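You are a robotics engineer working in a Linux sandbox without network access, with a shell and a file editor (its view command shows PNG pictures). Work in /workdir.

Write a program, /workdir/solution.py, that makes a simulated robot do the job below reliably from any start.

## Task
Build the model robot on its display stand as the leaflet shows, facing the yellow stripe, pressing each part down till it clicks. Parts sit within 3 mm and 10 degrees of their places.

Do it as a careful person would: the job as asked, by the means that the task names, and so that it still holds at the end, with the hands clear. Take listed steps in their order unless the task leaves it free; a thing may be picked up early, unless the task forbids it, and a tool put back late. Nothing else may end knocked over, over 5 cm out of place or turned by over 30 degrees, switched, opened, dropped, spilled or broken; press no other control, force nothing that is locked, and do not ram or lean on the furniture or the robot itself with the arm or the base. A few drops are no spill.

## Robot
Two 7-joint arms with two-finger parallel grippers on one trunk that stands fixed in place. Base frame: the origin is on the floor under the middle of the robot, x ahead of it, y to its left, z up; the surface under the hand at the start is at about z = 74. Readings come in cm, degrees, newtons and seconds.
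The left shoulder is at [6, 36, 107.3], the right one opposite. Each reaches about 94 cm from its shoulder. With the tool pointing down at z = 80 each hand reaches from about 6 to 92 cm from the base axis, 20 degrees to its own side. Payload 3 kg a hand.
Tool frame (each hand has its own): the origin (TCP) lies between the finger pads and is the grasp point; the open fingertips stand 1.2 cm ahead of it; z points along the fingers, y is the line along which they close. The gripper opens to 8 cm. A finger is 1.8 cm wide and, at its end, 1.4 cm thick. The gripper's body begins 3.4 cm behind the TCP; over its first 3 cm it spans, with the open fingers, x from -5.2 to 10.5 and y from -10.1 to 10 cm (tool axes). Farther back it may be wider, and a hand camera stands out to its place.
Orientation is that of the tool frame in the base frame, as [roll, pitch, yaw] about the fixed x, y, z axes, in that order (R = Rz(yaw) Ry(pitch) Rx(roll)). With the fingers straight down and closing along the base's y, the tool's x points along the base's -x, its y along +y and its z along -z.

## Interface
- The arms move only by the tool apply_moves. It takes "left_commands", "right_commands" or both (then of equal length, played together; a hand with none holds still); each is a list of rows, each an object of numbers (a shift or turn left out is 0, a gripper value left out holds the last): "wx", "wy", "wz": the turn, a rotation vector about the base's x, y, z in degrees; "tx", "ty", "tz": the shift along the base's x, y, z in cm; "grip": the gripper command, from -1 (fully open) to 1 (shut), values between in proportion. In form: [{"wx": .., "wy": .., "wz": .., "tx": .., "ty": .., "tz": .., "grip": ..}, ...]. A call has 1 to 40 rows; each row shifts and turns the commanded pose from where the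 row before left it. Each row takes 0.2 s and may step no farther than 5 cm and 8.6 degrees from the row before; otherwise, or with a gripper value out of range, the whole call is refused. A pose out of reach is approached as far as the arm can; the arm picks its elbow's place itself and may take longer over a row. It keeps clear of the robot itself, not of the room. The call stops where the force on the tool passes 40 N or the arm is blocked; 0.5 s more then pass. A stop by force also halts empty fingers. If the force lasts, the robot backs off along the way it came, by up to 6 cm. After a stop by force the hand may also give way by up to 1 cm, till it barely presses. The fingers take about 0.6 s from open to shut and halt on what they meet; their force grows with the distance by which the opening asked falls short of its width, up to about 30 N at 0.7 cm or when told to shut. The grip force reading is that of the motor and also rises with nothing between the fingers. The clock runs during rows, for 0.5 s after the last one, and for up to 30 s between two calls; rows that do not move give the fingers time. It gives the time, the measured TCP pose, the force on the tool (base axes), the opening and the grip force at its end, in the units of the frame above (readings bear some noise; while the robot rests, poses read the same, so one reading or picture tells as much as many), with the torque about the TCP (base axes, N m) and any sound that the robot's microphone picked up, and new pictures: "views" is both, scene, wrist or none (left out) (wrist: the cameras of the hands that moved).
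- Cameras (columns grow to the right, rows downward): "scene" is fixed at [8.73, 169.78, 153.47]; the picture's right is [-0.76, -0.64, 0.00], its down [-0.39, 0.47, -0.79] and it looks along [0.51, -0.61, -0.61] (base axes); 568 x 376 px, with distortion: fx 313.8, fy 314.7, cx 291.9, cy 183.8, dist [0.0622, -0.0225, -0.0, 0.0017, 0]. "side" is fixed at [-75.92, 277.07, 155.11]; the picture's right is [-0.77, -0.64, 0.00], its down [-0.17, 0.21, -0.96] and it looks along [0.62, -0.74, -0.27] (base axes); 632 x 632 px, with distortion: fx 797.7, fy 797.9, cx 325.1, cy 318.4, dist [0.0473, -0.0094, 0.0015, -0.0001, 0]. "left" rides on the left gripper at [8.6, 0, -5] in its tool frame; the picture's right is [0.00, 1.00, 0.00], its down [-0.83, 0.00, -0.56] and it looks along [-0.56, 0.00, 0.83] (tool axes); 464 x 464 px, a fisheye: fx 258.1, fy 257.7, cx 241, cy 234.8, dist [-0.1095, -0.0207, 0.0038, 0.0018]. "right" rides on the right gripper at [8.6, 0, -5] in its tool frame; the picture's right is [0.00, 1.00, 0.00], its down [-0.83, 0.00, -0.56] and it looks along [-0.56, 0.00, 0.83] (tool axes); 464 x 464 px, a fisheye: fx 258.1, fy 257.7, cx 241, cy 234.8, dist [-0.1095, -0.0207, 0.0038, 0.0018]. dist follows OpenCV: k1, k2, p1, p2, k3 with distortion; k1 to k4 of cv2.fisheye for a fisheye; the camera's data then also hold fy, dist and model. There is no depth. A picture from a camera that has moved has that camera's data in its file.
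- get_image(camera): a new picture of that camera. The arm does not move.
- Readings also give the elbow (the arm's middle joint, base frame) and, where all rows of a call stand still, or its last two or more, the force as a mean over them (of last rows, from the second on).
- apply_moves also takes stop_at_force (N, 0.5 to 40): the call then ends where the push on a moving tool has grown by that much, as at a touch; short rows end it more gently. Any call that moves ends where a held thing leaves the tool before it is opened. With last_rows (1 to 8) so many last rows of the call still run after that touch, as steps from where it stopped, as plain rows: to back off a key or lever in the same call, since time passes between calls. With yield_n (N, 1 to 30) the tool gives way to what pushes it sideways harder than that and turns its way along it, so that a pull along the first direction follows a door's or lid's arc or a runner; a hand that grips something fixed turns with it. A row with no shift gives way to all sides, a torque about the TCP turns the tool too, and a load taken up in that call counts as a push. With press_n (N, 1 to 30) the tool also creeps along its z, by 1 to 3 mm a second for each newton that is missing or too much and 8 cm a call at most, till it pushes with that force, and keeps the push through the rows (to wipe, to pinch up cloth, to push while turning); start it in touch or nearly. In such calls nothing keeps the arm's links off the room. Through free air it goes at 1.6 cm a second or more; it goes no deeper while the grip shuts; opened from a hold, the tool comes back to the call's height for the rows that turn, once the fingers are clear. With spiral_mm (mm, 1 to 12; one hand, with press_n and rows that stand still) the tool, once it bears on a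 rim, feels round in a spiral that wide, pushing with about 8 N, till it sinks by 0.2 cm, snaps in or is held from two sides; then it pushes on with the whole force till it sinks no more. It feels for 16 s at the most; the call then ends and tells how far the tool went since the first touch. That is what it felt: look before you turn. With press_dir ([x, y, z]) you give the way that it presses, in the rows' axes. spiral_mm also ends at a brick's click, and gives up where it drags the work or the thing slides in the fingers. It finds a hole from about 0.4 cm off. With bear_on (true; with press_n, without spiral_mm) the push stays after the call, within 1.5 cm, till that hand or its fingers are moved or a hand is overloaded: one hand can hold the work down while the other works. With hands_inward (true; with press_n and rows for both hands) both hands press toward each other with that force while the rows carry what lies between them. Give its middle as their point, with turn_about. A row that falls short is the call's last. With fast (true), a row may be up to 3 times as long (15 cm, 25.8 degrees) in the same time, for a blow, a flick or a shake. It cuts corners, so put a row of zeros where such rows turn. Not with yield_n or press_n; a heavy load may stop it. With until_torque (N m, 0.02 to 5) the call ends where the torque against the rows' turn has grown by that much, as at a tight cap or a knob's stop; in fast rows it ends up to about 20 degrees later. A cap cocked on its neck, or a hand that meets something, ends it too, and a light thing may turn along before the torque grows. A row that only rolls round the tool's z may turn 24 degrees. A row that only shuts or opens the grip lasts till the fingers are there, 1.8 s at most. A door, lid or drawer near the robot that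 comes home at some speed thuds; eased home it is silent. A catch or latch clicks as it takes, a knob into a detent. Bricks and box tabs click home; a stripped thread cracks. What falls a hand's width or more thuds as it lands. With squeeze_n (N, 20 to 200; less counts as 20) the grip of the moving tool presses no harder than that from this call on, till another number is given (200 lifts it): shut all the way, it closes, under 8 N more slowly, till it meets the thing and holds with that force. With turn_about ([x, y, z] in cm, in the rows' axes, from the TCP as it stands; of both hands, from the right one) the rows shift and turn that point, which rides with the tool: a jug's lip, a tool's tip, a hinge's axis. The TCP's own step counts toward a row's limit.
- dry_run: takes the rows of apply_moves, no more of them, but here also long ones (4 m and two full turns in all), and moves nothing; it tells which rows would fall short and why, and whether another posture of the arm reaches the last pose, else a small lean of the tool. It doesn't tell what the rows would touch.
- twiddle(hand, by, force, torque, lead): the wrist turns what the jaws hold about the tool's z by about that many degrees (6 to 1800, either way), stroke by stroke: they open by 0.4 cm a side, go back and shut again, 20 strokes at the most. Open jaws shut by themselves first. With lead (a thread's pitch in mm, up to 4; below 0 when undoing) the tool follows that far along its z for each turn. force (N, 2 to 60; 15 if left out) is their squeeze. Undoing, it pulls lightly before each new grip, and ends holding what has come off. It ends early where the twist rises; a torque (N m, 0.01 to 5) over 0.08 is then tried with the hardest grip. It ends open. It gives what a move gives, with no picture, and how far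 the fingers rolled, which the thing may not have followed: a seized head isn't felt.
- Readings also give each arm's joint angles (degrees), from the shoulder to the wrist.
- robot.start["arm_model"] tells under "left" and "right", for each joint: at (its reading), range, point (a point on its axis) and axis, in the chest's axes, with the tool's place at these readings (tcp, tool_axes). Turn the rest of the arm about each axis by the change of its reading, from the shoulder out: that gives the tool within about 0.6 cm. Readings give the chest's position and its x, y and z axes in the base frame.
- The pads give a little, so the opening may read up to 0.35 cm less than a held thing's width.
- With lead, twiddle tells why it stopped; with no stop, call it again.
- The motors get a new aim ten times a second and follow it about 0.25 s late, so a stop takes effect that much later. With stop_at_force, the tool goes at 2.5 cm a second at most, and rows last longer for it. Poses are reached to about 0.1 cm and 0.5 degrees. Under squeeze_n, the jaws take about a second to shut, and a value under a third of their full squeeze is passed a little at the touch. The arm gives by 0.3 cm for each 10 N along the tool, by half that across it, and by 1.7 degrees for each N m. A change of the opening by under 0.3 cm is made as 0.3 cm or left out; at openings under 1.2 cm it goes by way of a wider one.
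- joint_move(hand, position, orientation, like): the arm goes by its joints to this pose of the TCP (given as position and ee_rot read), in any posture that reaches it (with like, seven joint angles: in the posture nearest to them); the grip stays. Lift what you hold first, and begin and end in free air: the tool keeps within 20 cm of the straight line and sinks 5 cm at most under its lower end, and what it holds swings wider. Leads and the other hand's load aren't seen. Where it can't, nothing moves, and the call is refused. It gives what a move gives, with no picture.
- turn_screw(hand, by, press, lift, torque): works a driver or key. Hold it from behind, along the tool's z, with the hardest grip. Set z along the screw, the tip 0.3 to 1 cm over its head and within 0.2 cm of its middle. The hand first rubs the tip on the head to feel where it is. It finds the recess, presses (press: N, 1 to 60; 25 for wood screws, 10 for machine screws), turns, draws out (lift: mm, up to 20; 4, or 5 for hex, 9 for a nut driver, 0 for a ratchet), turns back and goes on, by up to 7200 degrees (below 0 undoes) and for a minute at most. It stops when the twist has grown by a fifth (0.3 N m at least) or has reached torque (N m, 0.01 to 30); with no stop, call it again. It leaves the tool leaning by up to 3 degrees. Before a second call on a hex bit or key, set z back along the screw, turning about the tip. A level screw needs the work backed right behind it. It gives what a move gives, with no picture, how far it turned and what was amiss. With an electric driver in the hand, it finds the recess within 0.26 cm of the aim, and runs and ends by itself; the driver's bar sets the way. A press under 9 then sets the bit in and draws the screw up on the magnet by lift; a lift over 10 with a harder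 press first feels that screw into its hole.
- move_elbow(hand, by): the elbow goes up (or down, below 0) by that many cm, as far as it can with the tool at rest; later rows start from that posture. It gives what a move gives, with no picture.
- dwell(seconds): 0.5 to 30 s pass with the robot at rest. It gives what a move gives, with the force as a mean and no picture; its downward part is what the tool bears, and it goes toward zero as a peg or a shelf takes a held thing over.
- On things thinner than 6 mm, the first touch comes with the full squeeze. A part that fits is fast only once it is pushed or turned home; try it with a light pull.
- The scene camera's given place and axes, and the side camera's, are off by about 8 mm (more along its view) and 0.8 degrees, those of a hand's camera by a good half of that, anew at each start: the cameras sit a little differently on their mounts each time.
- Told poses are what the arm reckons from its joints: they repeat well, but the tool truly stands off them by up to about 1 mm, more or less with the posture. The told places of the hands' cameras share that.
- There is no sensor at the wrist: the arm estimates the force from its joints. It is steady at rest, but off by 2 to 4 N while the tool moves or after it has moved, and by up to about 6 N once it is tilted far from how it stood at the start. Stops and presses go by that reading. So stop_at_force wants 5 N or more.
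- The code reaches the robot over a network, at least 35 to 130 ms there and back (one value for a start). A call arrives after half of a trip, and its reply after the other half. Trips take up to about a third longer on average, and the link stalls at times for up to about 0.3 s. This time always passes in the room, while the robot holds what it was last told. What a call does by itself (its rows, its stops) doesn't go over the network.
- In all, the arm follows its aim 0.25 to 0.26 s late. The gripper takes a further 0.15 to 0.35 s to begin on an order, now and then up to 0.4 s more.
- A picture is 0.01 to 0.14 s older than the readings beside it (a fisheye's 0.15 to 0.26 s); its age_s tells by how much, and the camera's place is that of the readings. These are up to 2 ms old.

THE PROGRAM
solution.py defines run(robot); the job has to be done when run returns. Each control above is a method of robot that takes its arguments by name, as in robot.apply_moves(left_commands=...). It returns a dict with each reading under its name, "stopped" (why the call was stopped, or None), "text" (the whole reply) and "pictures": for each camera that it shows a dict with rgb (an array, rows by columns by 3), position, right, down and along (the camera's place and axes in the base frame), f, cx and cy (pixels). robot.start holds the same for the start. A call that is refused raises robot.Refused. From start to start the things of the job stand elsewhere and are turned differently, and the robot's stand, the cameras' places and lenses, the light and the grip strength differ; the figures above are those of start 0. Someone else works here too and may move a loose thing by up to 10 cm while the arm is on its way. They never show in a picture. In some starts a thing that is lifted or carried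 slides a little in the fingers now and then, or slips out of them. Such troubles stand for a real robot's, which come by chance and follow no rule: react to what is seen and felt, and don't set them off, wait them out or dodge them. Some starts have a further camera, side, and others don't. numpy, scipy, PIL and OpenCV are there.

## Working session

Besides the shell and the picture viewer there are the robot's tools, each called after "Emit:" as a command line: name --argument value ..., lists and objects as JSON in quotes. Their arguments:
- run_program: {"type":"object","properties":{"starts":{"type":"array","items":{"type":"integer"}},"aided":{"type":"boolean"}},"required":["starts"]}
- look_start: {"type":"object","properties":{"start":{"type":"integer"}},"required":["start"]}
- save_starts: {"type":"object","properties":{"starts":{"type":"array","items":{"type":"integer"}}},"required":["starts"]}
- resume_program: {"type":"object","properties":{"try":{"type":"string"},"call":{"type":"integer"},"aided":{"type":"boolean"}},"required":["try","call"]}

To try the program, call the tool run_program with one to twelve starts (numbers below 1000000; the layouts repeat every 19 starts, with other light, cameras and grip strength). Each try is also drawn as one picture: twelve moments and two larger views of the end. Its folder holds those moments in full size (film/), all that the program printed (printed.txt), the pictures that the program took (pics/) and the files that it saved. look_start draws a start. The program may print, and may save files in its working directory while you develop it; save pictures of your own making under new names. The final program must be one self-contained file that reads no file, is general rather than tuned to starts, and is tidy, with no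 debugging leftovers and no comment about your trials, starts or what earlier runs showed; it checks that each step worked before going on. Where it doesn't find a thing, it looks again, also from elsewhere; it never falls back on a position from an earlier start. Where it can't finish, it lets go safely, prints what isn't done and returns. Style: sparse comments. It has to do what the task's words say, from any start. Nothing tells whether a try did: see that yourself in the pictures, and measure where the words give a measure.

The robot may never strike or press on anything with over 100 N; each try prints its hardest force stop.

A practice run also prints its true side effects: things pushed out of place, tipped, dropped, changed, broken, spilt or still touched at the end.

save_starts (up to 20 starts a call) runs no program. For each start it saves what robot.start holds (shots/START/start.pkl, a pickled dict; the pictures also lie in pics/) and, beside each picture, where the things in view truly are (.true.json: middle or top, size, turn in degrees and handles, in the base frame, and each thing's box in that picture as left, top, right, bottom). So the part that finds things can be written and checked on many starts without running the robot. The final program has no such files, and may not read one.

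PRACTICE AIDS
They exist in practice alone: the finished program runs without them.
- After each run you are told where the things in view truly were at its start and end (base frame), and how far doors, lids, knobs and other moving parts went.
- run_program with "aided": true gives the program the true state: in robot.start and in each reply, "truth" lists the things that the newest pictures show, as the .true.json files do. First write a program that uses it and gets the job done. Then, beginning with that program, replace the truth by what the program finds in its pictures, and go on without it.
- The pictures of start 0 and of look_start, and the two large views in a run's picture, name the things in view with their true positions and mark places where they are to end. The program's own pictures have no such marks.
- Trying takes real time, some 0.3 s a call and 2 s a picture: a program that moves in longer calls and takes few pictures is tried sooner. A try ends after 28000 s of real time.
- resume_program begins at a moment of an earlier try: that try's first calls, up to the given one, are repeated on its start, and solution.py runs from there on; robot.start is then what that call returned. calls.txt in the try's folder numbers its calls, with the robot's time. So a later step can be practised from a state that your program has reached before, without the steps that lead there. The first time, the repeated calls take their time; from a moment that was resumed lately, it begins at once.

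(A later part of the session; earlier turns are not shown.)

```bash
cd /workdir && cat src/f_plan.py; cat dev_log.py mk.py build.py
```

```text
from e_desk import *


# ---------------------------------------------------------------- grasps

class Table:
    """A tuple of equally long columns."""

    def pick(self, i):
        return type(self)(*(column[i] for column in self))

    @classmethod
    def of(cls, tables):
        return cls(*map(np.concatenate, zip(*tables)))


class Grasps(Table, namedtuple('Grasps', 'pose width cost seat_cost')):
    """Tool poses in a part's frame, with how poor each is for holding the part and for pressing it home."""


class Braces(Table, namedtuple('Braces', 'pose sense share cost')):
    """Tool poses in the stand's frame, each with the way it pushes and the share of the load that it takes."""


SLACK, BACK = 1.2, 4.5  # how much wider than a part the jaws open, and from how far they approach it
JAW = lattice(np.linspace(-1.1, 1.1, 12), [0.], np.arange(-3.4, 1.5, .2))
PAD = (np.abs(JAW[:, 0]) < 1) & (JAW[:, 2] > -.7) & (JAW[:, 2] < 1.1)


@lru_cache(None)
def relief(name, axis):
    """How far a part stands out each way along one of its axes, on a grid of millimetres."""
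    ticks, n = np.arange(-90, 91) * .1, np.eye(3)[axis]
    plane = lattice(ticks, ticks) @ np.delete(np.eye(3), axis, 0)
    return [(20 - SHAPES[name].cast(plane + 20 * way, np.tile(-way, (len(plane), 1)))[0]).astype(np.float32)
            for way in (n, -n)]


def rate(name, poses, axis):
    """Centres tool poses that close along an axis of the part between its faces, and rates them."""
    cells = np.clip(np.rint(np.delete(apply(poses, JAW), axis, 2) * 10).astype(int) + 90, 0, 180) @ (181, 1)
    sides = [heights[cells] for heights in relief(name, axis)]
    tops = np.maximum([side.max(1) for side in sides], -9)
    contact = PAD & (sides[0] > tops[0][:, None] - .07) & (sides[1] > tops[1][:, None] - .07)
    poses, area = poses.copy(), contact.sum(1) * .04
    poses[:, axis, 3] = (tops[0] - tops[1]) / 2
    centre = contact @ JAW / np.maximum(contact.sum(1), 1)[:, None]
    point = apply(poses, centre[:, None])[:, 0]
    cost = 1.5 / np.sqrt(area + .01) + np.abs(centre[:, 0]) + .15 * norm(point - SHAPES[name].middle)
    cost[(area < .15) | (tops.sum(0) > 6.6)] = np.inf
    cost[apply(inv(poses), SHAPES[name].corners)[..., 2].min(1) < -3.1] = np.inf
    lever = norm(point[:, :2] * np.where(np.arange(2) == axis, .45, 1))
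    seat_cost = (lever / .4) ** 2 + .12 * np.abs(point[:, 2]) + (angle(poses[:, :3, 2], -Z) / 40) ** 2
    seat_cost[(lever > .9) | (area < .25) | (axis == 2)] = np.inf
    return Grasps(poses, tops.sum(0), cost, seat_cost)


@lru_cache(None)
def grasps(name):
    """For each way to close and to approach, the best few places on the part at several depths."""
    shape, found = SHAPES[name], []
    spacing = 1.2 if shape.radius > 1.5 else 0
    for axis, degrees in itertools.product(range(3), range(0, 360, 15)):
        n = np.eye(3)[axis]
        T = turn(n, degrees) @ frame(np.roll(np.eye(3), axis - 1, 0))
        corners = apply(inv(T), shape.corners)
        low, high = np.rint(corners.min(0) / .25), np.rint(corners.max(0) / .25)
        places = .25 * lattice(np.arange(low[0], high[0] + 1), [0.], np.arange(low[2] - 3, low[2] + 13))
        rated = rate(name, T @ shift(places), axis)
        for cost, count in ((rated.cost.copy(), 5 if spacing else 8), (rated.cost + rated.seat_cost, 1)):
            for _ in range(count):
                if np.isfinite(cost.min()):
                    aside = np.abs(places[:, 0] - places[cost.argmin(), 0])
                    found.append(rated.pick((aside < .01) & (cost < cost.min() + 1.3)))
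                    cost[(aside < .01) | (aside < spacing) & (np.abs(rated.width - rated.width[cost.argmin()]) < .3)] = np.inf
    every = Grasps.of(found + [some._replace(pose=some.pose @ turn(Z, 180)) for some in found])
    keys = (symmetries(name)[:, None] @ every.pose).reshape(-1, len(every.pose), 16) @ np.sqrt(np.arange(16) + 2.1)
    return every.pick(np.unique(keys.min(0).round(4), return_index=True)[1])


def squared(name, pose, opening):
    """The grasp that the jaws made as they shut to this opening on a part at this pose in the tool's frame."""
    twins = pose @ symmetries(name)
    pose = twins[np.abs(twins[:, 1, :3]).max(1).round(3).argmax()]
    axis = np.abs(pose[1, :3]).argmax()
    errors = lattice(np.arange(-2, 3) * .15, [0.], np.arange(-2, 3) * .15)
    near = rate(name, inv(swing(pose[:3, axis] * np.sign(pose[1, axis]), Y) @ pose) @ shift(errors), axis)
    doubt = 3 * np.maximum(np.abs(near.width - opening) - .2, 0) + norm(errors)
    i = doubt.argmin()
    return Grasps(near.pose[i] @ shift(-errors[i]), near.width[i], near.cost[i], (near.seat_cost + 8 * (doubt - doubt[i])).min())


def held(load):
    """The grasp by which a part is held. One that is held askew cannot be pressed home."""
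    square = squared(*load)
    seat_cost = square.seat_cost if alike(load.name, load.pose, inv(square.pose), .5, 9) and square.seat_cost < 12 else np.inf
    return Grasps(inv(load.pose)[None], np.array([load.width]), np.zeros(1), np.array([seat_cost]))


def braces(name):
    """The poses in which shut fingers touch the spots that brace the model for a part."""
    found = []
    for *spot, sense in BRACES[name]:
        yaw, dip, roll = lattice(np.arange(0, 360, 15), (4, 10, 20, 30) if sense > 0 else (15, 30, 45, 60), (0, -20, 20)).T
        tools, ones = turn(Z, yaw) @ turn(Y, 90 - dip) @ DOWN @ turn(Z, roll), np.ones(len(yaw))
        edge = np.c_[.9 * sense * ones, 1.4 * sense * np.sign(tools[:, 2, 1].round(2)), (.8 - .4 * sense) * ones]
        share = 1 if sense > 0 else .8 * min(1, lever(name) / norm(spot[:2]))
        cost = np.abs(roll) / 40 + (sense > 0) * (dip / 30) ** 2 + norm((SEATS[name] - sense * share * np.array(spot))[:2]) ** 2 / 1.5
        found.append(Braces(shift(spot) @ tools @ shift(-edge), sense * ones, share * ones, cost))
    return Braces.of(found)


# ---------------------------------------------------------------- plans

Plan = namedtuple('Plan', 'cost grasp step tool next_grasp', defaults=(np.inf, None, None, None, None))
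Pick = namedtuple('Pick', 'hand tool width')
HANDOVER, RELAY = 3, 8


def backed(tools, distance=BACK):
    return tools @ shift(-distance * Z)


def raised(tools, height):
    return shift(height * Z) @ tools


def cheapest(plans):
    return min(plans, key=lambda plan: plan.cost)


class Planner:
    """Finds how one part gets to its seat: at once, by way of the other hand, or after being laid down anew."""

    def __init__(self, rig, desk, name, parks, shunned=()):
        self.rig, self.desk, self.name, self.parks, self.shunned = rig, desk, name, parks, shunned
        self.grasps, self.obstacles = grasps(name), desk.obstacles(name)

    @cached_property
    def seats(self):
        return {hand: self.seating(hand, self.grasps)[0] for hand in HANDS}

    @cached_property
    def braces(self):
        return {hand: self.free_braces(hand) for hand in HANDS}

    def dislike(self, hand, tools):
        """The cost of being near a pose that has failed before."""
        cost = np.zeros(len(tools))
        for other, tool in self.shunned:
            if other == hand:
                turned = np.degrees(norm(untwist(inv(tool) @ tools)[:, 3:]))
                cost += 4 * (norm(tools[:, :3, 3] - tool[:3, 3]) < 2.5) * np.clip(1.5 - turned / 30, 0, 1)
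        return cost

    def arm(self, hand, tools):
        """The boxes of wrist and forearm at these tool poses, and the degrees left to the joints' limits."""
        q, room = self.rig.chain[hand].inverse(tools)
        return joined(links(self.rig.chain[hand], q), boxes(PALM[5:], tools)), room

    def slant(self, hand, tools):
        """The cost of a tool that leans, and of a camera that does not look down on the mat."""
        tilt, glance = angle(tools[:, :3, 2], -Z), angle((tools @ self.rig.mount[hand])[:, :3, 2], -Z)
        return np.where((tilt < 92) & (glance < 66), (tilt / 50) ** 2 + (glance / 55) ** 4, np.inf)

    def strain(self, hand, tools, widths, lift):
        """The cost of tool poses at which the jaws shut or open; inf where the hand does not fit or reach."""
        cost = self.slant(hand, tools)
        i = np.flatnonzero(np.isfinite(cost))
        for moved, weight in ((tools, .2), (backed(tools, 2), .1), (backed(tools), .1), (raised(tools, lift / 2), .1),
                              (raised(tools, lift), .1)):
            gap = gaps(gripper(moved[i], widths[i], SLACK), self.obstacles, 1.)
            cost[i] += np.where(gap > .1, weight / np.maximum(gap, .1) - weight, np.inf)
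            i = i[gap > .1]
        if len(i):
            others = joined(self.obstacles, gripper(self.parks[OTHER[hand]], 8))
            for moved in (tools[i], raised(backed(tools[i], 2), lift)):
                arm, room = self.arm(hand, moved)
                cost[i] += np.where((gaps(arm, others) > 1) & (room > 6), (np.maximum(30 - room, 0) / 20) ** 2, np.inf)
        return cost + self.dislike(hand, tools)

    def free_braces(self, hand):
        """The best braces from each side that the hand can get to."""
        options = braces(self.name)
        things = joined(self.obstacles, boxes(SHAPES[self.name].bounds, self.desk.seat(self.name)))
        tools = raised(self.desk.stand @ options.pose, -.3 * options.sense[:, None])
        cost = options.cost + self.dislike(hand, tools)
        for moved in (tools, backed(tools, 1.5), backed(tools)):
            arm, room = self.arm(hand, moved)
            gap = np.minimum(gaps(boxes(PALM, moved), things), gaps(arm, things) - .2)
            free = (gaps(gripper(moved, 0), things, .3) > .18) & (gap > .7) & (room > 8)
            cost += np.where(free, .3 / np.maximum(gap, .7) + (np.maximum(30 - room, 0) / 35) ** 2, np.inf)
        i = np.argsort(cost.reshape(-1, 24), 1)[:, :3] + np.arange(0, len(cost), 24)[:, None]
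        return options._replace(cost=cost).pick(i[np.isfinite(cost[i])])

    def bracing(self, hand, tools, widths):
        """For each pose of the pressing hand, the cost of each brace of the other hand."""
        options = self.braces[OTHER[hand]]
        presser = joined(*(part for moved in (tools, raised(tools, 4.5), backed(tools))
                           for part in (gripper(moved, widths, SLACK), self.arm(hand, moved)[0])))
        cost = np.tile(options.cost, (len(tools), 1))
        for k, tool in enumerate(self.desk.stand @ options.pose):
            ends = np.array([tool, backed(tool)])
            helper = joined(gripper(ends, 0), self.arm(OTHER[hand], ends)[0])
            gap = gaps(presser, Boxes(helper.pose.reshape(-1, 4, 4), helper.half.reshape(-1, 3)), 2.)
            cost[:, k] += np.where(gap > .4, 1 / np.maximum(gap, .4) - .5, np.inf)
        return cost

    def pressing(self, hand, tools, widths, lift):
        """The cost of poses from which to press the part home, with that of the best brace for each."""
        cost = self.strain(hand, tools, widths, lift)
        i = np.flatnonzero(np.isfinite(cost))
        if self.name in BRACES and len(i):
            unbraced = np.inf if lever(self.name) > UNBRACED else 7
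            cost[i] += self.bracing(hand, tools[i], widths[i]).min(1, initial=unbraced)
        return cost

    def best_turned(self, rating, hand, T, grasps, cost, lift):
        """For each grasp of the part at T, the least cost over the part's symmetries, and the tool's pose."""
        i, turned = np.flatnonzero(np.isfinite(cost)), T @ symmetries(self.name)
        total, tools = np.full(len(cost), np.inf), T @ grasps.pose
        if len(i):
            options = turned @ grasps.pose[i, None]
            rated = rating(hand, options.reshape(-1, 4, 4), np.repeat(grasps.width[i], len(turned)), lift)
            rated = rated.reshape(len(i), -1)
            total[i], tools[i] = cost[i] + rated.min(1), options[np.arange(len(i)), rated.argmin(1)]
        return total, tools

    def seating(self, hand, grasps):
        return self.best_turned(self.pressing, hand, self.desk.seat(self.name), grasps, grasps.cost + grasps.seat_cost, 4.5)

    def from_rest(self, T, relays=1):
        """The cheapest plan for the part lying at T, and the pick that it begins with."""
        picks = {hand: self.best_turned(self.strain, hand, T, self.grasps, self.grasps.cost, 3) for hand in HANDS}
        best, start = Plan(), None
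        for way, hand in itertools.product((self.direct, self.handover, self.relay)[:2 + relays], HANDS):
            plan = way(hand, self.grasps, picks[hand][0], best.cost)
            if plan.cost < best.cost:
                best, start = plan, Pick(hand, picks[hand][1][plan.grasp], self.grasps.width[plan.grasp])
        return best, start

    def askew(self, T):
        """A pick for a part that no square grasp reaches: the jaws close on it turned or off centre."""
        shape, turned = SHAPES[self.name], symmetries(self.name)
        middle, level = apply(T, shape.middle), swing(T[:3, np.abs(T[2, :3]).argmax()] * np.sign(max(T[2, :3], key=abs)), Z)
        for yaw, aside, tilt in itertools.product((0, 12, -12, 25, -25), (0 * X, -.4 * X, .4 * Y, -.4 * Y), (np.eye(4), level)):
            tools = shift(middle + aside) @ turn(Z, yaw) @ tilt @ shift(-middle) @ T @ turned[:, None] @ self.grasps.pose
            tools, cost = tools.reshape(-1, 4, 4), np.tile(self.grasps.cost, len(turned))
            keep = (angle(tools[:, :3, 2], -Z) < 48) & (cost < cost.min() + 2)
            tools, cost = tools[keep], cost[keep]
            x, y, z = np.moveaxis(np.abs(apply(inv(tools) @ T, shape.points) + 1.5 * Z), 2, 0)
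            widths = 2 * (y * (x < 1.2) * (z < 2.9)).max(1)
            total = [np.where(widths < 6.8, cost + self.strain(hand, tools, widths, 3), np.inf) for hand in HANDS]
            if np.min(total) < np.inf:
                side, i = np.unravel_index(np.argmin(total), np.shape(total))
                return Pick(HANDS[side], tools[i], widths[i])
        return None

    def from_hand(self, hand):
        best = Plan()
        for way in (self.direct, self.handover, self.relay):
            best = cheapest([best, way(hand, held(self.rig.load[hand]), np.zeros(1), best.cost)])
        return best

    def direct(self, hand, grasps, cost, bound):
        seats, tools = self.seating(hand, grasps._replace(cost=cost))
        i = seats.argmin()
        return Plan(seats[i], i, 'seat', tools[i])

    def handover(self, hand, grasps, cost, bound):
        seats = self.seats[OTHER[hand]]
        i, j = lattice(np.flatnonzero(cost < cost.min() + 3), np.flatnonzero(seats < seats.min() + 3)).T
        spread = angle(grasps.pose[i, :3, 2], self.grasps.pose[j, :3, 2])
        total = cost[i] + seats[j] + HANDOVER + np.where(spread > 65, np.abs(spread - 100) / 80, np.inf)
        order = np.argsort(total)[:min((total < bound).sum(), 6000)]
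        best, tried = Plan(bound), set()
        for batch in np.array_split(order, len(order) // 300 + 1):
            batch = batch[total[batch] < best.cost - 1]
< truncated lines 279-286 >
... in tried and len(tried) < 25 and penalty[k] < best.cost - 1:
                    tried.add(pair)
                    strain, tool = self.meeting(hand, giver.pick(k), taker.pick(k))
                    best = cheapest([best, Plan(penalty[k] + strain, i[batch[k]], 'pass', tool, taker.pick(k))])
        return best if best.step else Plan()

    def meeting(self, hand, giver, taker):
        """Where, low over the mat, one hand can hold the part out to the other; and the cost of it."""
        side, other, across = SIDE[hand], OTHER[hand], inv(giver.pose) @ taker.pose
        yaw, tilt, roll = lattice(np.arange(-60, 61, 30), np.arange(0, 91, 15), np.arange(0, 360, 15)).T
        first = turn(Z, yaw) @ turn(X, -side * tilt) @ DOWN @ turn(Z, roll)
        cost = 0
        for who, tools in ((hand, first), (other, first @ across)):
            along, glance = tools[:, :3, 2], angle((tools @ self.rig.mount[who])[:, :3, 2], -Z)
            cost = cost + (angle(along, -Z) / 80) ** 2 + (glance / 100) ** 2 + np.maximum(-along[:, 0], 0)
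            cost[(along[:, 2] > .15) | (along[:, 1] * SIDE[who] > .2)] = np.inf
        turns = np.argsort(cost)[:min(np.isfinite(cost).sum(), 50)]
        spots = lattice((-3, 2), (-28, -17, 17, 28), (7, 11, 16))
        k, n = lattice(turns, np.arange(len(spots))).astype(int).T
        tools = placed(first[k], apply(self.desk.mat, spots[n]))
        cost = cost[k] + spots[n, 2] / 20 + np.abs(tools[:, 1, 3]) / 60
        poses = {hand: tools, other: tools @ across}
        part = boxes(SHAPES[self.name].bounds, tools @ inv(giver.pose))
        free = gaps(joined(part, gripper(tools, giver.width), gripper(poses[other], taker.width)), self.obstacles) > 2.5
        i = np.flatnonzero(free)[np.argsort(cost[free])[:160]]
        if not len(i):
            return np.inf, None
        bodies = []
        for who, pose in poses.items():
            for moved, weight in ((raised(pose[i], 6), 0), (backed(pose[i]), .5), (pose[i], .5)):
                arm, room = self.arm(who, moved)
                free = (gaps(arm, self.obstacles) > 2.5) & (room > 10)
                cost[i] += np.where(free, weight * (np.maximum(35 - room, 0) / 20) ** 2, np.inf)
            cost[i] += self.dislike(who, pose[i])
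            bodies.append(arm)
        cost[i[gaps(*bodies) < 2.5]] = np.inf
        i = i[cost[i].argmin()]
        return cost[i] - 1, tools[i]

    def layings(self, hand, grasps, cost):
        """The best ways to lay the part on the plane z = 0; at some risk it may be let go leaning."""
        turned = symmetries(self.name)
        i = np.tile(np.flatnonzero(np.isfinite(cost)), len(turned))
        for steadiness, lean, risk in ((10, 0, 0), (30, 18, 1.8), (10, 18, 4.8)):
            for rest in rests(self.name, steadiness):
                tools = rest @ np.repeat(turned, len(i) // len(turned), 0) @ grasps.pose[i]
                along = tools[:, :3, 2]
                spin = unit(np.cross(along, -Z)) * np.radians(np.minimum(lean, angle(along, -Z)))[:, None]
                tools = frame(Rotation.from_rotvec(spin).as_matrix()) @ tools
                foot = apply(tools @ inv(grasps.pose[i]), SHAPES[self.name].corners)[..., 2].min(1)
                drop = np.maximum(foot - bottom(gripper(tools, grasps.width[i], SLACK)) + .15, 0)
                tools[:, 2, 3] += drop - foot
                total = np.where(drop < .4, cost[i] + 5 * drop + risk, np.inf)
                ranked = total + self.slant(hand, tools)
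                if np.isfinite(ranked.min()):
                    yield rest, i[ranked.argmin()], tools[ranked.argmin()], total[ranked.argmin()]

    def free_spots(self, hand):
        spots = apply(self.desk.mat, lattice((-7, -3, 1, 5), np.arange(-30, 31, 3), [.05]))
        size = SHAPES[self.name].radius
        column = boxes([(-size, size, -size, size, .2, 3)], shift(spots))
        merit = np.minimum(gaps(column, self.desk.things(self.name), 6.), 30 * gaps(column, self.desk.fixtures, .2))
        merit = np.where(merit > .5, merit - norm(spots[:, :2] - (52, 14 * SIDE[hand])) / 7, -np.inf)
        for _ in range(4):
            if np.isfinite(merit.max()):
                spot = spots[merit.argmax()]
                merit[norm(spots - spot) < 10] = -np.inf
                yield spot

    def relay(self, hand, grasps, cost, bound, trials=8):
        least = RELAY + min(seats.min() for seats in self.seats.values()) + 1.5
        if cost.min() + least >= bound:
            return Plan()
        places = [shift(spot) @ turn(Z, yaw) for spot in self.free_spots(hand) for yaw in range(0, 360, 30)]
        options = [(T @ rest, i, T @ tool, total) for rest, i, tool, total in self.layings(hand, grasps, cost)
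                   for T in places]
        if not options:
            return Plan()
        lying, i, tools, total = map(np.array, zip(*options))
        total += self.strain(hand, tools, grasps.width[i], 3)
        promise = 6 * (1 - lying[:, 2, 2]) + 2 * lying[:, 0, 2]  # upright, or else with its top toward the robot
        best, hope = Plan(bound), total + promise / 2
        for _ in range(trials):
            k = np.where(total + least < best.cost, hope, np.inf).argmin()
            if hope[k] == np.inf or total[k] + least >= best.cost:
                break
            after = min(self.from_rest(lying[k], 0)[0].cost, 3 * RELAY + promise[k])
            best = cheapest([best, Plan(total[k] + RELAY + after, i[k], 'lay', tools[k])])
            turned = np.degrees(norm(untwist(inv(lying[k]) @ lying)[:, 3:]))
            hope += np.where(norm(lying[:, :3, 3] - lying[k, :3, 3]) < 8, 4, 1.5) * np.clip(1.2 - turned / 70, 0, 1)
            hope[k] = np.inf
        return best if best.step else Plan()
import pickle,time,traceback
NAME={'green trimmed leg':'green leg','red trimmed leg':'red leg','green trimmed arm':'green arm','red trimmed arm':'red arm','green shoulder guard':'green guard','red shoulder guard':'red guard','robot waist':'waist','robot chest':'chest','robot backpack':'backpack','robot head':'head','yellow beacon':'beacon','robot shield':'shield','robot mallet':'mallet','display stand':'stand'}
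np.set_printoptions(precision=2,suppress=True,linewidth=200)
class Dev: limit=2500; troubles=0; log=open('trace.txt','w'); calls=0; looks=[]; truth={}; rig=None; builder=None; states={}; likes=[]
def note(*a): print(f'[{Dev.calls}]',*a,file=Dev.log,flush=True)
def six(D): x=untwist(D); return np.r_[x[:3],np.degrees(x[3:])]
def wrap(cls,name,after=None,before=None):
    f=getattr(cls,name) if not isinstance(cls,dict) else cls[name]
    def g(*a,**k):
        b=before(*a,**k) if before else None
        r=f(*a,**k)
        if after: after(r,b,*a,**k)
        return r
    if isinstance(cls,dict): cls[name]=g
    else: setattr(cls,name,g)
def _call(r,b,rig,control,**k):
    Dev.rig=rig; s=rig.state
    for t in s.get('truth') or (): Dev.truth[NAME.get(t['name'],t['name'])]=t
    if control=='joint_move': note('   reposture',k['hand'],round(b),'->',round(rig.posture(k['hand'])[1]))
    if s['t']>Dev.limit or Dev.troubles>10: raise SystemError('dev limit')
    if s['stopped']: note('   STOP',s['stopped'][:110])
    for line in s['text'].splitlines():
        if line.startswith('heard'): note('   ',line)
wrap(Rig,'call',_call,lambda rig,control,**k:control=='joint_move' and rig.posture(k['hand'])[1])
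def _look(view,b,rig,hand):
    d=Dev.builder and getattr(Dev.builder,'desk',None)
    view.number=len(Dev.looks)
    ok,png=cv2.imencode('.png',rig.state['pictures'][hand]['rgb'])
    Dev.looks.append(dict(call=Dev.calls,hand=hand,png=png,pic={k:v for k,v in rig.state['pictures'][hand].items() if k!='rgb'},pose=view.pose,tools={h:rig.tool(h) for h in HANDS},told={h:rig.told(h) for h in HANDS},
        joints={h:rig.joints(h) for h in HANDS},widths={h:rig.width(h) for h in HANDS},load={h:rig.load[h] and tuple(rig.load[h]) for h in HANDS},truth=rig.state.get('truth'),
        stand=d and d.stand,built=d and d.built,parts=d and dict(d.parts),mat=rig.mat,raw=rig.base[hand]@view.told@rig.fix[hand]))
wrap(Rig,'look',_look)
def _nudge(r,b,rig,shifts,count=1):
    P=Dev.push
    if count==1: Dev.rungs.append(' '.join(f"{rig.tool(h)[2,3]-Dev.tops[h]:.2f}|"+','.join(f'{c:.0f}' for c in rig.force(h)-P.idle[h]) for h in P.idle))
wrap(Rig,'nudge',_nudge)
def _b0(P,*a,**k):
    Dev.push=P; Dev.rungs=[]; Dev.tops={h:P.rig.tool(h)[2,3] for h in HANDS}
def _bear(r,b,P,n,*a,**k):
    rig,h=P.rig,P.hand; d=Dev.builder.desk; L=rig.load[h]
    at=(inv(d.seat(L.name))@rig.part(h))[:3,3] if L else (inv(d.stand)@rig.tool(h))[:3,3]
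    note('   bear',round(n),'at',at,'F',(rig.force(h)-P.idle[h]).round(),rig.heard[len(P.heard):].replace('heard:',''),'n',len(Dev.rungs))
    if n>20: note('      rungs',' ; '.join(Dev.rungs))
wrap(Push,'bear',_bear,_b0)
wrap(Builder,'ready_brace',lambda r,b,B,hand,name,tool:r and note('  brace',r.sense,r.pose[:3,3],r.pose[:3,2].round(1),round(float(r.cost),1),'look',len(Dev.looks)-1,'off',round(B.rig.posture(OTHER[hand])[1])))
wrap(Builder,'recover',None,lambda B,name,t:not isinstance(t,Trouble) and note(' ERROR',''.join(traceback.format_exception(t))[-700:]))
wrap(globals(),'likeness',lambda r,b,*a,**k:Dev.likes.append(round(float(r.quality),2)))
def _ins0(B,hand,views): Dev.likes=[]; return B.rig.load[hand].pose
def _ins(r,b,B,hand,views):
    L=B.rig.load[hand]; D=L.pose@inv(b); c=b[:3,3]
    note('   inspect',hand,[v.number for v in views],'socket',apply(D,c)-c,'rot',six(D)[3:].round(1),Dev.likes)
    for v in views: Dev.looks[v.number]['held']=(L.name,B.rig.part(hand))
wrap(Builder,'inspect',_ins,_ins0)
def _fs0(B,*a): Dev.likes=[]; return B.desk.stand
def _fs(r,b,B,view,hand):
    note('   stand',six(inv(b)@B.desk.stand)[[0,1,5]],Dev.likes,'pin',apply(view.pose@inv(Dev.looks[view.number]['raw']),B.rig.tool(hand)[:3,3])-B.rig.tool(hand)[:3,3]); Dev.looks[view.number]['stand']=B.desk.stand
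wrap(Builder,'follow_stand',_fs,_fs0)
wrap(Builder,'sits',lambda r,b,B,name:note('  sits',r,Dev.likes[-1:]))
def _travel(r,b,rig,hand,goal,obstacles):
    q,off=rig.posture(hand); gap=gaps(links(rig.chain[hand],rig.joints(hand)[None]),obstacles)[0]
    if gap<.5: note('   ARM NEAR',hand,round(gap,1),'off',round(off),rig.joints(hand).round(),q.round())
wrap(Rig,'travel',_travel)
def _search(r,b,d,views,names,low,high,*a,**k):
    off={n:round(float(norm(apply(d.parts[n],SHAPES[n].middle)-Dev.truth[n]['centre'])),1) for n in names if n in d.parts and n in Dev.truth}
    note('  search',[v.number for v in views],names[0] if len(names)==1 else len(names),'missing',[n for n in names if n not in d.parts],'best',max(Dev.likes,default=0),'off',{n:o for n,o in off.items() if o>.3 or len(names)==1},f'{time.process_time()-b:.0f}s')
def _s0(*a,**k): Dev.likes=[]; return time.process_time()
wrap(Desk,'search',_search,_s0)
wrap(Planner,'from_hand',lambda p,b,P,hand:note('  plan',hand,p.step,round(float(p.cost),1),p.step and f'tilt {angle(p.tool[:3,2],-Z):.0f}',f'{time.process_time()-b:.0f}s'),_s0)
wrap(Builder,'seize',lambda r,b,B,hand,name,T,grasp,width:note('  seized',hand,'close','xyz'[np.abs(grasp[:3,1]).argmax()],grasp[:3,3],grasp[:3,2].round(1),'w',round(float(width),2),B.rig.width(hand),'like',b),lambda *a:Dev.likes[-1:])
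def _snap(B,*a):
    r=B.rig
    Dev.states[Dev.calls]=pickle.dumps(dict(desk={**vars(B.desk),'fixtures':tuple(B.desk.fixtures)},builder={k:v for k,v in vars(B).items() if k not in('rig','desk')},chain={h:vars(r.chain[h]) for h in HANDS},
        load={h:r.load[h] and tuple(r.load[h]) for h in HANDS},rig={k:v for k,v in vars(r).items() if k not in('robot','state','chain','load')},state={k:v for k,v in r.state.items() if k not in('pictures','truth')}))
for m in('fetch','seat','hand_over','lay','poke','put_down'): wrap(Builder,m,None,_snap)
def resumed(robot,blob):
    S=pickle.loads(blob); new=lambda c,d:(o:=c.__new__(c),vars(o).update(d))[0]
    rig=new(Rig,S['rig']); rig.robot=robot; rig.state={**S['state'],**robot.start}; rig.chain={h:new(Chain,S['chain'][h]) for h in HANDS}; rig.load={h:L and Load(*L) for h,L in S['load'].items()}
    B=new(Builder,S['builder']); B.rig=rig; B.desk=new(Desk,S['desk']); B.desk.fixtures=Boxes(*B.desk.fixtures); B.desk.misses=[]; return B
class Counted:
    def __init__(s,robot): s.robot=robot
    def __getattr__(s,k):
        f=getattr(s.robot,k)
        if k in('start','Refused'): return f
        def g(*a,**kw): Dev.calls+=1; return f(*a,**kw)
        return g
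def _add(B,name): Dev.builder=B; note(name.upper(),'t',round(B.rig.state['t']),'cpu',round(time.process_time()))
wrap(Builder,'add',None,_add)
wrap(Builder,'sort_out',None,lambda B,*a:setattr(Dev,'builder',B))
for m in('survey','find_stand','lay','hand_over','put_down','poke'): wrap(Builder,m,None,lambda *a,m=m:note(' ',m))
wrap(Rig,'find_way',lambda r,b,rig,hand,goal,o:r is None and note('   no way',hand,goal[:3,3],f'{time.process_time()-b:.0f}s'),lambda *a:time.process_time())
_init=Trouble.__init__
def _trouble(self,*a):
    _init(self,*a)
    if not isinstance(self,NoWay): note(' TROUBLE',*a,Dev.likes[-3:]); Dev.troubles+=1+4*('find its peg' in a[0])
Trouble.__init__=_trouble
_run=run
def run(robot):
    Dev.t0=time.time()
    try:
        if 'RESUME' in globals():
            Dev.calls=RESUME[0]; Dev.limit+=max(robot.start['t']-1500,0); B=Dev.builder=resumed(Counted(robot),RESUME[1])
            if not hasattr(B,'unheard'): B.unheard=0; B.rig.heard='snap'*len(B.desk.built); B.rig.dropped=None; B.parks={h:shift(B.desk.mat[:3,3]+(-10,SIDE[h]*41,28))@DOWN for h in HANDS}
            for name in [n for n in SEATS if n not in B.desk.built][:RESUME[2]]: B.add(name)
            if 'experiment' in globals(): experiment(B)
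            B.withdraw()
        else: _run(Counted(robot))
    except Exception as e: print('FAILED',repr(e)); isinstance(e,SystemError) or note(traceback.format_exc()[-900:])
    B=Dev.builder
    print('built',B and len(B.desk.built),'calls',Dev.calls,'pictures',len(Dev.looks),'cpu',round(time.process_time()),'min',round((time.time()-Dev.t0)/60))
    pickle.dump(dict(looks=Dev.looks,states=Dev.states,fixtures=B and tuple(B.desk.fixtures)),open('log.pkl','wb'))
# mk.py            : dev build;   mk.py RUN CALL [parts] : dev build that resumes (prints the call to resume at)
import sys,glob,pickle,os
files=sorted(glob.glob('src/[a-z]_*.py'))+['dev_log.py']
if len(sys.argv)>1:
    S=pickle.load(open(glob.glob(f'runs/{sys.argv[1]}*')[0]+'/log.pkl','rb'))['states']; call=max(c for c in S if c<=int(sys.argv[2]))
    open('/tmp/resume.py','w').write(f'RESUME=({call},{S[call]!r},{sys.argv[3] if len(sys.argv)>3 else 13})\n'); files.append('/tmp/resume.py'); print('resume at',call)
files+=sys.argv[4:]
os.system('python3 build.py '+' '.join(files))
import re,sys,glob
files=sys.argv[1:] or sorted(glob.glob('src/[a-z]_*.py'))
out='\n\n'.join(re.sub(r'^from [a-z]_\w+ import \*\n+','',open(f).read(),flags=re.M) for f in files)
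open('solution.py','w').write(out); print(len(out.splitlines()),'lines')
```

```bash
cd /workdir && cat src/a_geo.py src/b_shapes.py
```

```text
"""Builds the model robot on its display stand, part by part as the leaflet shows.

Lengths are in cm. Poses are 4 x 4 matrices. A part's frame has its origin in its socket,
x toward the model's green side, y toward its back and z up.
"""
import itertools
from collections import namedtuple
from functools import cached_property, lru_cache

import cv2
import numpy as np
from scipy import ndimage
from scipy.spatial import ConvexHull
from scipy.spatial.transform import Rotation

X, Y, Z = np.eye(3)
HANDS = ('left', 'right')
SIDE = {'left': 1, 'right': -1}
OTHER = {'left': 'right', 'right': 'left'}


class Trouble(Exception):
    """A step did not work out as planned."""


class NoWay(Trouble):
    """A move was not begun because no free way for it was found."""


class Moved(Trouble):
    """The stand is not where it was last seen."""


class Unsure(Trouble):
    """It is not clear how a part sits in the hand."""


class Lost(Trouble):
    """The work cannot go on."""


# ---------------------------------------------------------------- geometry

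def norm(v):
    return np.linalg.norm(v, axis=-1)


def unit(v):
    return v / (norm(v)[..., None] + 1e-12)


def frame(R=np.eye(3), p=np.zeros(3)):
    R, p = np.asarray(R, float), np.asarray(p, float)
    T = np.zeros(np.broadcast_shapes(R.shape[:-2], p.shape[:-1]) + (4, 4))
    T[..., :3, :3], T[..., :3, 3], T[..., 3, 3] = R, p, 1
    return T


def shift(p):
    return frame(p=p)


def placed(T, position):
    return frame(T[..., :3, :3], position)


def turn(axis, degrees):
    return frame(Rotation.from_rotvec(np.multiply.outer(np.radians(degrees), axis)).as_matrix())


def twist(x):
    return frame(Rotation.from_rotvec(x[3:6]).as_matrix(), x[:3])


def untwist(T):
    return np.concatenate([T[..., :3, 3], Rotation.from_matrix(T[..., :3, :3]).as_rotvec()], -1)


def inv(T):
    R = np.swapaxes(T[..., :3, :3], -1, -2)
    return frame(R, -(R @ T[..., :3, 3:])[..., 0])


def apply(T, points):
    moved = points @ np.swapaxes(T[..., :3, :3], -1, -2)
    return moved + (T[:3, 3] if T.ndim == 2 else T[..., None, :3, 3])


def angle(a, b):
    return np.degrees(np.arccos(np.clip((unit(a) * unit(b)).sum(-1), -1, 1)))


def swing(a, b):
    """The least turn that takes direction a to direction b."""
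    axis = np.cross(a, b)
    if norm(axis) < 1e-6:
        axis = np.cross(a, X if abs(a[0]) < .9 else Y)
    return turn(unit(axis), angle(a, b))


def heading(T):
    return np.degrees(np.arctan2(T[1, 0], T[0, 0]))


def apart(A, B, point=np.zeros(3)):
    """Distance at a point of the body, and angle, between two of its poses."""
    return norm(apply(A, point) - apply(B, point)), np.degrees(norm(untwist(inv(A) @ B)[3:]))


def lattice(*axes):
    return np.stack(np.meshgrid(*axes, indexing='ij'), -1).reshape(-1, len(axes))


def solve(residual, size, scale, stiffness, rounds=3, pull=None):
    """Robust Gauss-Newton from zero; stiffness weighs the unknowns, or else pull(x)."""
    pull = pull or (lambda x: x)
    x, steps = np.zeros(size), 1e-5 * np.eye(size)
    for _ in range(rounds):
        r, d = residual(x), pull(x)
        J = np.stack([residual(x + e) - r for e in steps], 1) * 1e5
        K = np.stack([pull(x + e) - d for e in steps], 1) * 1e5
        weight = 1 / (1 + (r / scale) ** 2)
        x = x - np.linalg.solve((J.T * weight) @ J + (K.T * stiffness) @ K + 1e-6 * np.eye(size),
                                J.T @ (weight * r) + K.T @ (stiffness * d))
    return x
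from a_geo import *


# ---------------------------------------------------------------- shapes

DARK, GREY, WHITE, ORANGE, RED, GREEN, YELLOW, TEAL, WOOD, BLUE = range(10)
Solid = namedtuple('Solid', 'colour corners rounded')


def block(colour, x0, x1, y0, y1, z0, z1, radius=0.):
    low, high = np.array([x0, y0, z0], float), np.array([x1, y1, z1], float)
    bevel = np.minimum(.586 * radius, .45 * (high - low))
    signs = lattice(*[(-1, 1)] * 3)
    corners = np.vstack([(low + high) / 2 + signs * ((high - low) / 2 - bevel * (1 - e)) for e in np.eye(3)])
    return Solid(colour, np.unique(corners.round(6), axis=0), radius > 0)


def rod(colour, u, v, *rings, axis=2):
    """A round solid through rings of (place along the axis, radius)."""
    a = np.arange(16) * np.pi / 8
    corners = np.vstack([np.c_[u + r * np.cos(a), v + r * np.sin(a), np.full(16, w)] for w, r in rings])
    return Solid(colour, np.roll(corners, (axis + 1) % 3, 1), True)


def slab(colour, outline, w0, w1, axis=2):
    corners = np.array([(u, v, w) for u, v in outline for w in (w0, w1)], float)
    return Solid(colour, np.roll(corners, (axis + 1) % 3, 1), False)


def peg(x, y, z):
    return block(GREY, x - .33, x + .33, y - .33, y + .33, z, z + .68)


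def red_twin(solids):
    return [Solid(RED if s.colour == GREEN else s.colour, s.corners * (-1, 1, 1), s.rounded) for s in solids]


class Shape:
    """A body made of convex solids, with points along its edges."""

    def __init__(self, solids, step=.2):
        self.solids, planes, edges = solids, [], []
        for index, solid in enumerate(solids):
            hull = ConvexHull(solid.corners)
            faces = hull.equations
            planes.append(faces[np.unique(faces.round(4) + 0., axis=0, return_index=True)[1]])
            for face, neighbours in enumerate(hull.neighbors):
                for k, other in enumerate(neighbours):
                    if other > face and faces[face, :3] @ faces[other, :3] < .999:
                        a, b = solid.corners[np.delete(hull.simplices[face], k)]
                        count = max(1, round(norm(b - a) / step))
                        rest = (*unit(b - a), *faces[face, :3], *faces[other, :3], norm(b - a) / count, index)
                        edges += [(*(a + (b - a) * (i + .5) / count), *rest) for i in range(count)]
        self.points, self.along, self.face_a, self.face_b, rest = np.split(np.array(edges), (3, 6, 9, 12), 1)
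        self.length, self.owner = rest[:, 0], rest[:, 1].astype(int)
        self.planes = planes
        self.colours = np.array([s.colour for s in solids])
        self.rounded = np.array([s.rounded for s in solids])
        self.bounds = np.array([np.c_[s.corners.min(0), s.corners.max(0)].ravel() for s in solids])
        self.corners = np.vstack([s.corners for s in solids])
        self.middle = (self.corners.min(0) + self.corners.max(0)) / 2
        self.radius = norm(self.corners - self.middle).max()

    def cast(self, origin, rays):
        """Where the rays first hit, in ray lengths (inf for a miss), which solid, and its normal there."""
        origin = np.broadcast_to(origin, rays.shape)
        depth, which, normal = np.full(len(rays), np.inf), np.zeros(len(rays), int), np.zeros((len(rays), 3))
        rays = np.where(np.abs(rays) < 1e-9, 1e-9, rays)
        for index, (planes, bounds) in enumerate(zip(self.planes, self.bounds)):
            a, b = (bounds[0::2] - origin) / rays, (bounds[1::2] - origin) / rays
            i = np.flatnonzero(np.minimum(a, b).max(1) < np.minimum(np.maximum(a, b).min(1), depth))
            if len(i):
                slope = rays[i] @ planes[:, :3].T + 1e-12
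                t = -(origin[i] @ planes[:, :3].T + planes[:, 3]) / slope
                entry, leave = np.where(slope < 0, t, -np.inf), np.where(slope < 0, np.inf, t).min(1)
                near = entry.max(1)
                hit = (near <= leave) & (near > 0) & (near < depth[i])
                depth[i[hit]], which[i[hit]], normal[i[hit]] = near[hit], index, planes[entry[hit].argmax(1), :3]
        return depth, which, normal

    def outline(self, eye):
        """Edge points seen from the eye: their indices, outward directions, and the colours in and out (-1: none)."""
        rays = self.points - eye
        a, b = (rays * self.face_a).sum(1) < 0, (rays * self.face_b).sum(1) < 0
        i = np.flatnonzero(a != b)
        rays = rays[i]
        out = unit(np.cross(self.along[i], rays))
        out *= np.sign((out * (self.face_a[i] + self.face_b[i])).sum(1) + 1e-9)[:, None]
        depth, which, _ = self.cast(eye, np.vstack([rays - .015 * out, rays + .01 * out, rays + .08 * out]))
        depth, which = depth.reshape(3, -1), which.reshape(3, -1)
        seen = np.isfinite(depth[0]) & (which[0] == self.owner[i]) & (depth[1] > 1 - .06 / norm(rays))
        beyond = np.where(np.isfinite(depth[2]), self.colours[which[2]], -1)
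        return i[seen], out[seen], self.colours[which[0]][seen], beyond[seen]


def plinth(inset, z):
    corners = [(7 - inset, 3.5 - .4 * inset), (4.5 - .4 * inset, 6 - inset)]
    return [(x * a, y * b, z) for x, y in corners for a in (-1, 1) for b in (-1, 1)]


LEG = [block(DARK, -1.38, 1.38, -3, 1.76, 0, 1.2, .12), block(ORANGE, -1.26, 1.26, -1.27, 1.45, 1.2, 4.57, .3),
       block(WHITE, -.87, .87, -.87, 1.07, 4.57, 6.78, .25), peg(0, 0, 6.8),
       block(ORANGE, -1.1, 1.1, -2.92, -1.75, 1.2, 1.36, .1), block(GREEN, -.88, .88, -1.8, -1.25, 3.24, 4.98, .2),
       block(GREEN, 1.25, 1.77, -.6, 1.06, 1.82, 3.8, .15)]
ARM = [block(GREY, -.7, 3.1, -.98, .98, 0, 1.3, .1), peg(2, 0, 1.3), block(WHITE, 1.31, 2.89, -.78, .78, -2.75, 0, .15),
       block(ORANGE, 1.05, 3.15, -3.15, 1.15, -4.55, -2.78, .2), block(GREEN, .97, 3.23, -3.78, -3.13, -4.57, -2.75, .05),
       block(DARK, 1.25, 2.95, -5.58, -3.82, -4.45, -2.9, .1), peg(2.1, -4.7, -2.9)]
GUARD = [block(GREEN, -1.37, 1.37, -1.47, 1.47, 0, 1.56, .3), block(WHITE, -.9, .9, -1, 1, 1.56, 1.62)]
SOLIDS = {
    'stand': [Solid(DARK, np.array(plinth(.15, -1.4) + plinth(0, -1.22) + plinth(0, -.18) + plinth(.15, 0)), True),
              block(GREEN, 4, 5.2, -.8, .8, 0, .03), block(RED, -5.2, -4, -.8, .8, 0, .03),
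              block(YELLOW, -4, 4, -5.5, -4.3, 0, .03), peg(2.1, 0, 0), peg(-2.1, 0, 0)],
    'green leg': LEG, 'red leg': red_twin(LEG),
    'waist': [block(GREY, -3.17, 3.17, -1.38, 1.58, 0, 1.69, .2), peg(0, 0, 1.7),
              block(ORANGE, -.75, .75, -1.76, -1.38, .18, 1.6, .1), block(WHITE, 1.22, 2.78, -1.49, -1.38, .4, 1.4, .05),
              block(WHITE, -2.78, -1.22, -1.49, -1.38, .4, 1.4, .05)],
    'chest': [block(DARK, -1.8, 1.8, -1.4, 1.4, 0, 1.2, .1), block(ORANGE, -2.47, 2.47, -1.87, 1.57, 1.2, 4.37, .35),
              peg(0, 0, 4.4), block(GREEN, 2.47, 4.3, -.89, .89, 1.9, 2.68, .08), peg(3.5, 0, 2.7),
              block(RED, -4.3, -2.47, -.89, .89, 1.9, 2.68, .08), peg(-3.5, 0, 2.7),
              block(GREY, -.88, .88, 1.4, 3.5, .5, 1.3, .08), peg(0, 2.75, 1.3),
              block(TEAL, -1.2, 1.2, -1.98, -1.87, 2.31, 3.73)],
    'backpack': [block(GREY, -1.87, 1.87, -1, 1, 0, 3.16, .15), block(YELLOW, -.7, .7, 1, 1.11, .78, 2.56),
                 rod(DARK, 1.1, .12, (3.16, .58), (4.56, .58)), rod(DARK, -1.1, .12, (3.16, .58), (4.56, .58))],
    'green arm': ARM, 'red arm': red_twin(ARM),
    'head': [block(WHITE, -1.46, 1.46, -1.37, 1.37, 0, 2.57, .25), rod(GREY, 0, 0, (2.57, .3), (3.12, .3)),
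             rod(ORANGE, 0, 1.42, (1.46, .6), (1.59, .6), axis=0), rod(ORANGE, 0, 1.42, (-1.59, .6), (-1.46, .6), axis=0),
             block(TEAL, -1.18, 1.18, -1.47, -1.37, 1.12, 1.95)],
    'beacon': [rod(DARK, 0, 0, (0, .8), (.72, .8)), rod(YELLOW, 0, 0, (.72, .78), (1.3, .78), (1.7, .58), (1.97, .25))],
    'green guard': GUARD, 'red guard': red_twin(GUARD),
    'shield': [block(GREY, -.77, .77, -1.1, .7, 0, 1.38, .08),
               slab(WHITE, [(2.97, -1.98), (2.97, 1.98), (-1.55, 1.98), (-3.05, 1), (-3.05, -1), (-1.55, -1.98)], -1.5, -1.1, axis=1)],
    'mallet': [block(DARK, -.68, .68, -.68, .68, 0, 1.38, .08), rod(GREY, 0, 0, (1.38, .32), (4.02, .32)),
               block(YELLOW, -.78, .78, -1.47, 1.47, 4.02, 5.57, .12)],
}
SHAPES = {name: Shape(solids) for name, solids in SOLIDS.items()}

# The leaflet's order, with each part's socket in the stand's frame.
SEATS = {'green leg': (2.1, 0, 0), 'red leg': (-2.1, 0, 0), 'waist': (0, 0, 6.8), 'chest': (0, 0, 8.5),
         'backpack': (0, 2.75, 9.8), 'green arm': (3.5, 0, 11.2), 'red arm': (-3.5, 0, 11.2), 'head': (0, 0, 12.9),
         'beacon': (0, 0, 15.5), 'green guard': (5.5, 0, 12.5), 'red guard': (-5.5, 0, 12.5),
         'shield': (5.6, -4.7, 8.3), 'mallet': (-5.6, -4.7, 8.3)}

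# A push far from the model's middle would prise its waist off. The free hand takes that load at one of
# these spots, propping the model up (1) or holding its other side down (-1).
BRACES = {'green arm': [(-3.5, 0, 11.88, -1), (-1.8, 0, 12.87, -1)], 'red arm': [(5.5, 0, 13.18, -1)],
          'green guard': [(6.6, 0, 6.65, 1), (-5.5, 0, 13.18, -1)], 'red guard': [(-6.6, 0, 6.65, 1), (5.5, 0, 14.12, -1)],
          'shield': [(6.45, -4.9, 6.75, 1), (6.45, -4.5, 6.75, 1), (6.73, -3.6, 6.63, 1)],
          'mallet': [(-6.45, -5.1, 6.75, 1), (-6, -5.58, 6.75, 1), (-6.45, -4.5, 6.75, 1)]}
UNBRACED = 4  # how far from the middle a push may do without a brace if none can be reached


def lever(name):
    return norm(SEATS[name][:2])


def symmetries(name):
    period = {'beacon': 15, 'mallet': 180, 'green guard': 180, 'red guard': 180}.get(name, 360)
    return turn(Z, np.arange(0, 360, period))


@lru_cache(None)
def rests(name, steadiness):
    """The poses on the plane z = 0, with the middle over the origin, from which a part takes so many degrees to tip."""
    shape = SHAPES[name]
    volumes = [ConvexHull(solid.corners).volume for solid in shape.solids]
    centre = np.average([solid.corners.mean(0) for solid in shape.solids], 0, volumes)
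    hull = ConvexHull(shape.corners)
    found = []
    for face in hull.equations[np.argsort(-(hull.equations @ np.r_[centre, 1]))]:
        foot = centre - (face @ np.r_[centre, 1]) * face[:3]
        touching = shape.corners[shape.corners @ face[:3] + face[3] > -.01]
        T = swing(face[:3], -Z)
        edges = ConvexHull(apply(T, touching)[:, :2]).equations
        steady = np.degrees(np.arctan2(-(edges @ np.r_[apply(T, foot)[:2], 1]).max(), norm(centre - foot)))
        twins = symmetries(name)[:, :3, :3] @ -face[:3]
        if steady > steadiness and all(angle(twins, U[2, :3]).min() > 20 for U in found):
            found.append(shift([*-apply(T, shape.middle)[:2], -face[3]]) @ T)
    return found if name != 'stand' else [shift(1.4 * Z)]


def leanings(name):
    """Poses of all tilts with one corner on the plane z = 0, as of a part that has fallen against another."""
    shape, k = SHAPES[name], np.arange(72) + .5
    tilts = turn(Y, np.degrees(np.arccos(1 - k / 36))) @ turn(Z, 137.5 * k)
    return [shift([*-apply(T, shape.middle)[:2], -apply(T, shape.corners)[:, 2].min()]) @ T for T in tilts]
```

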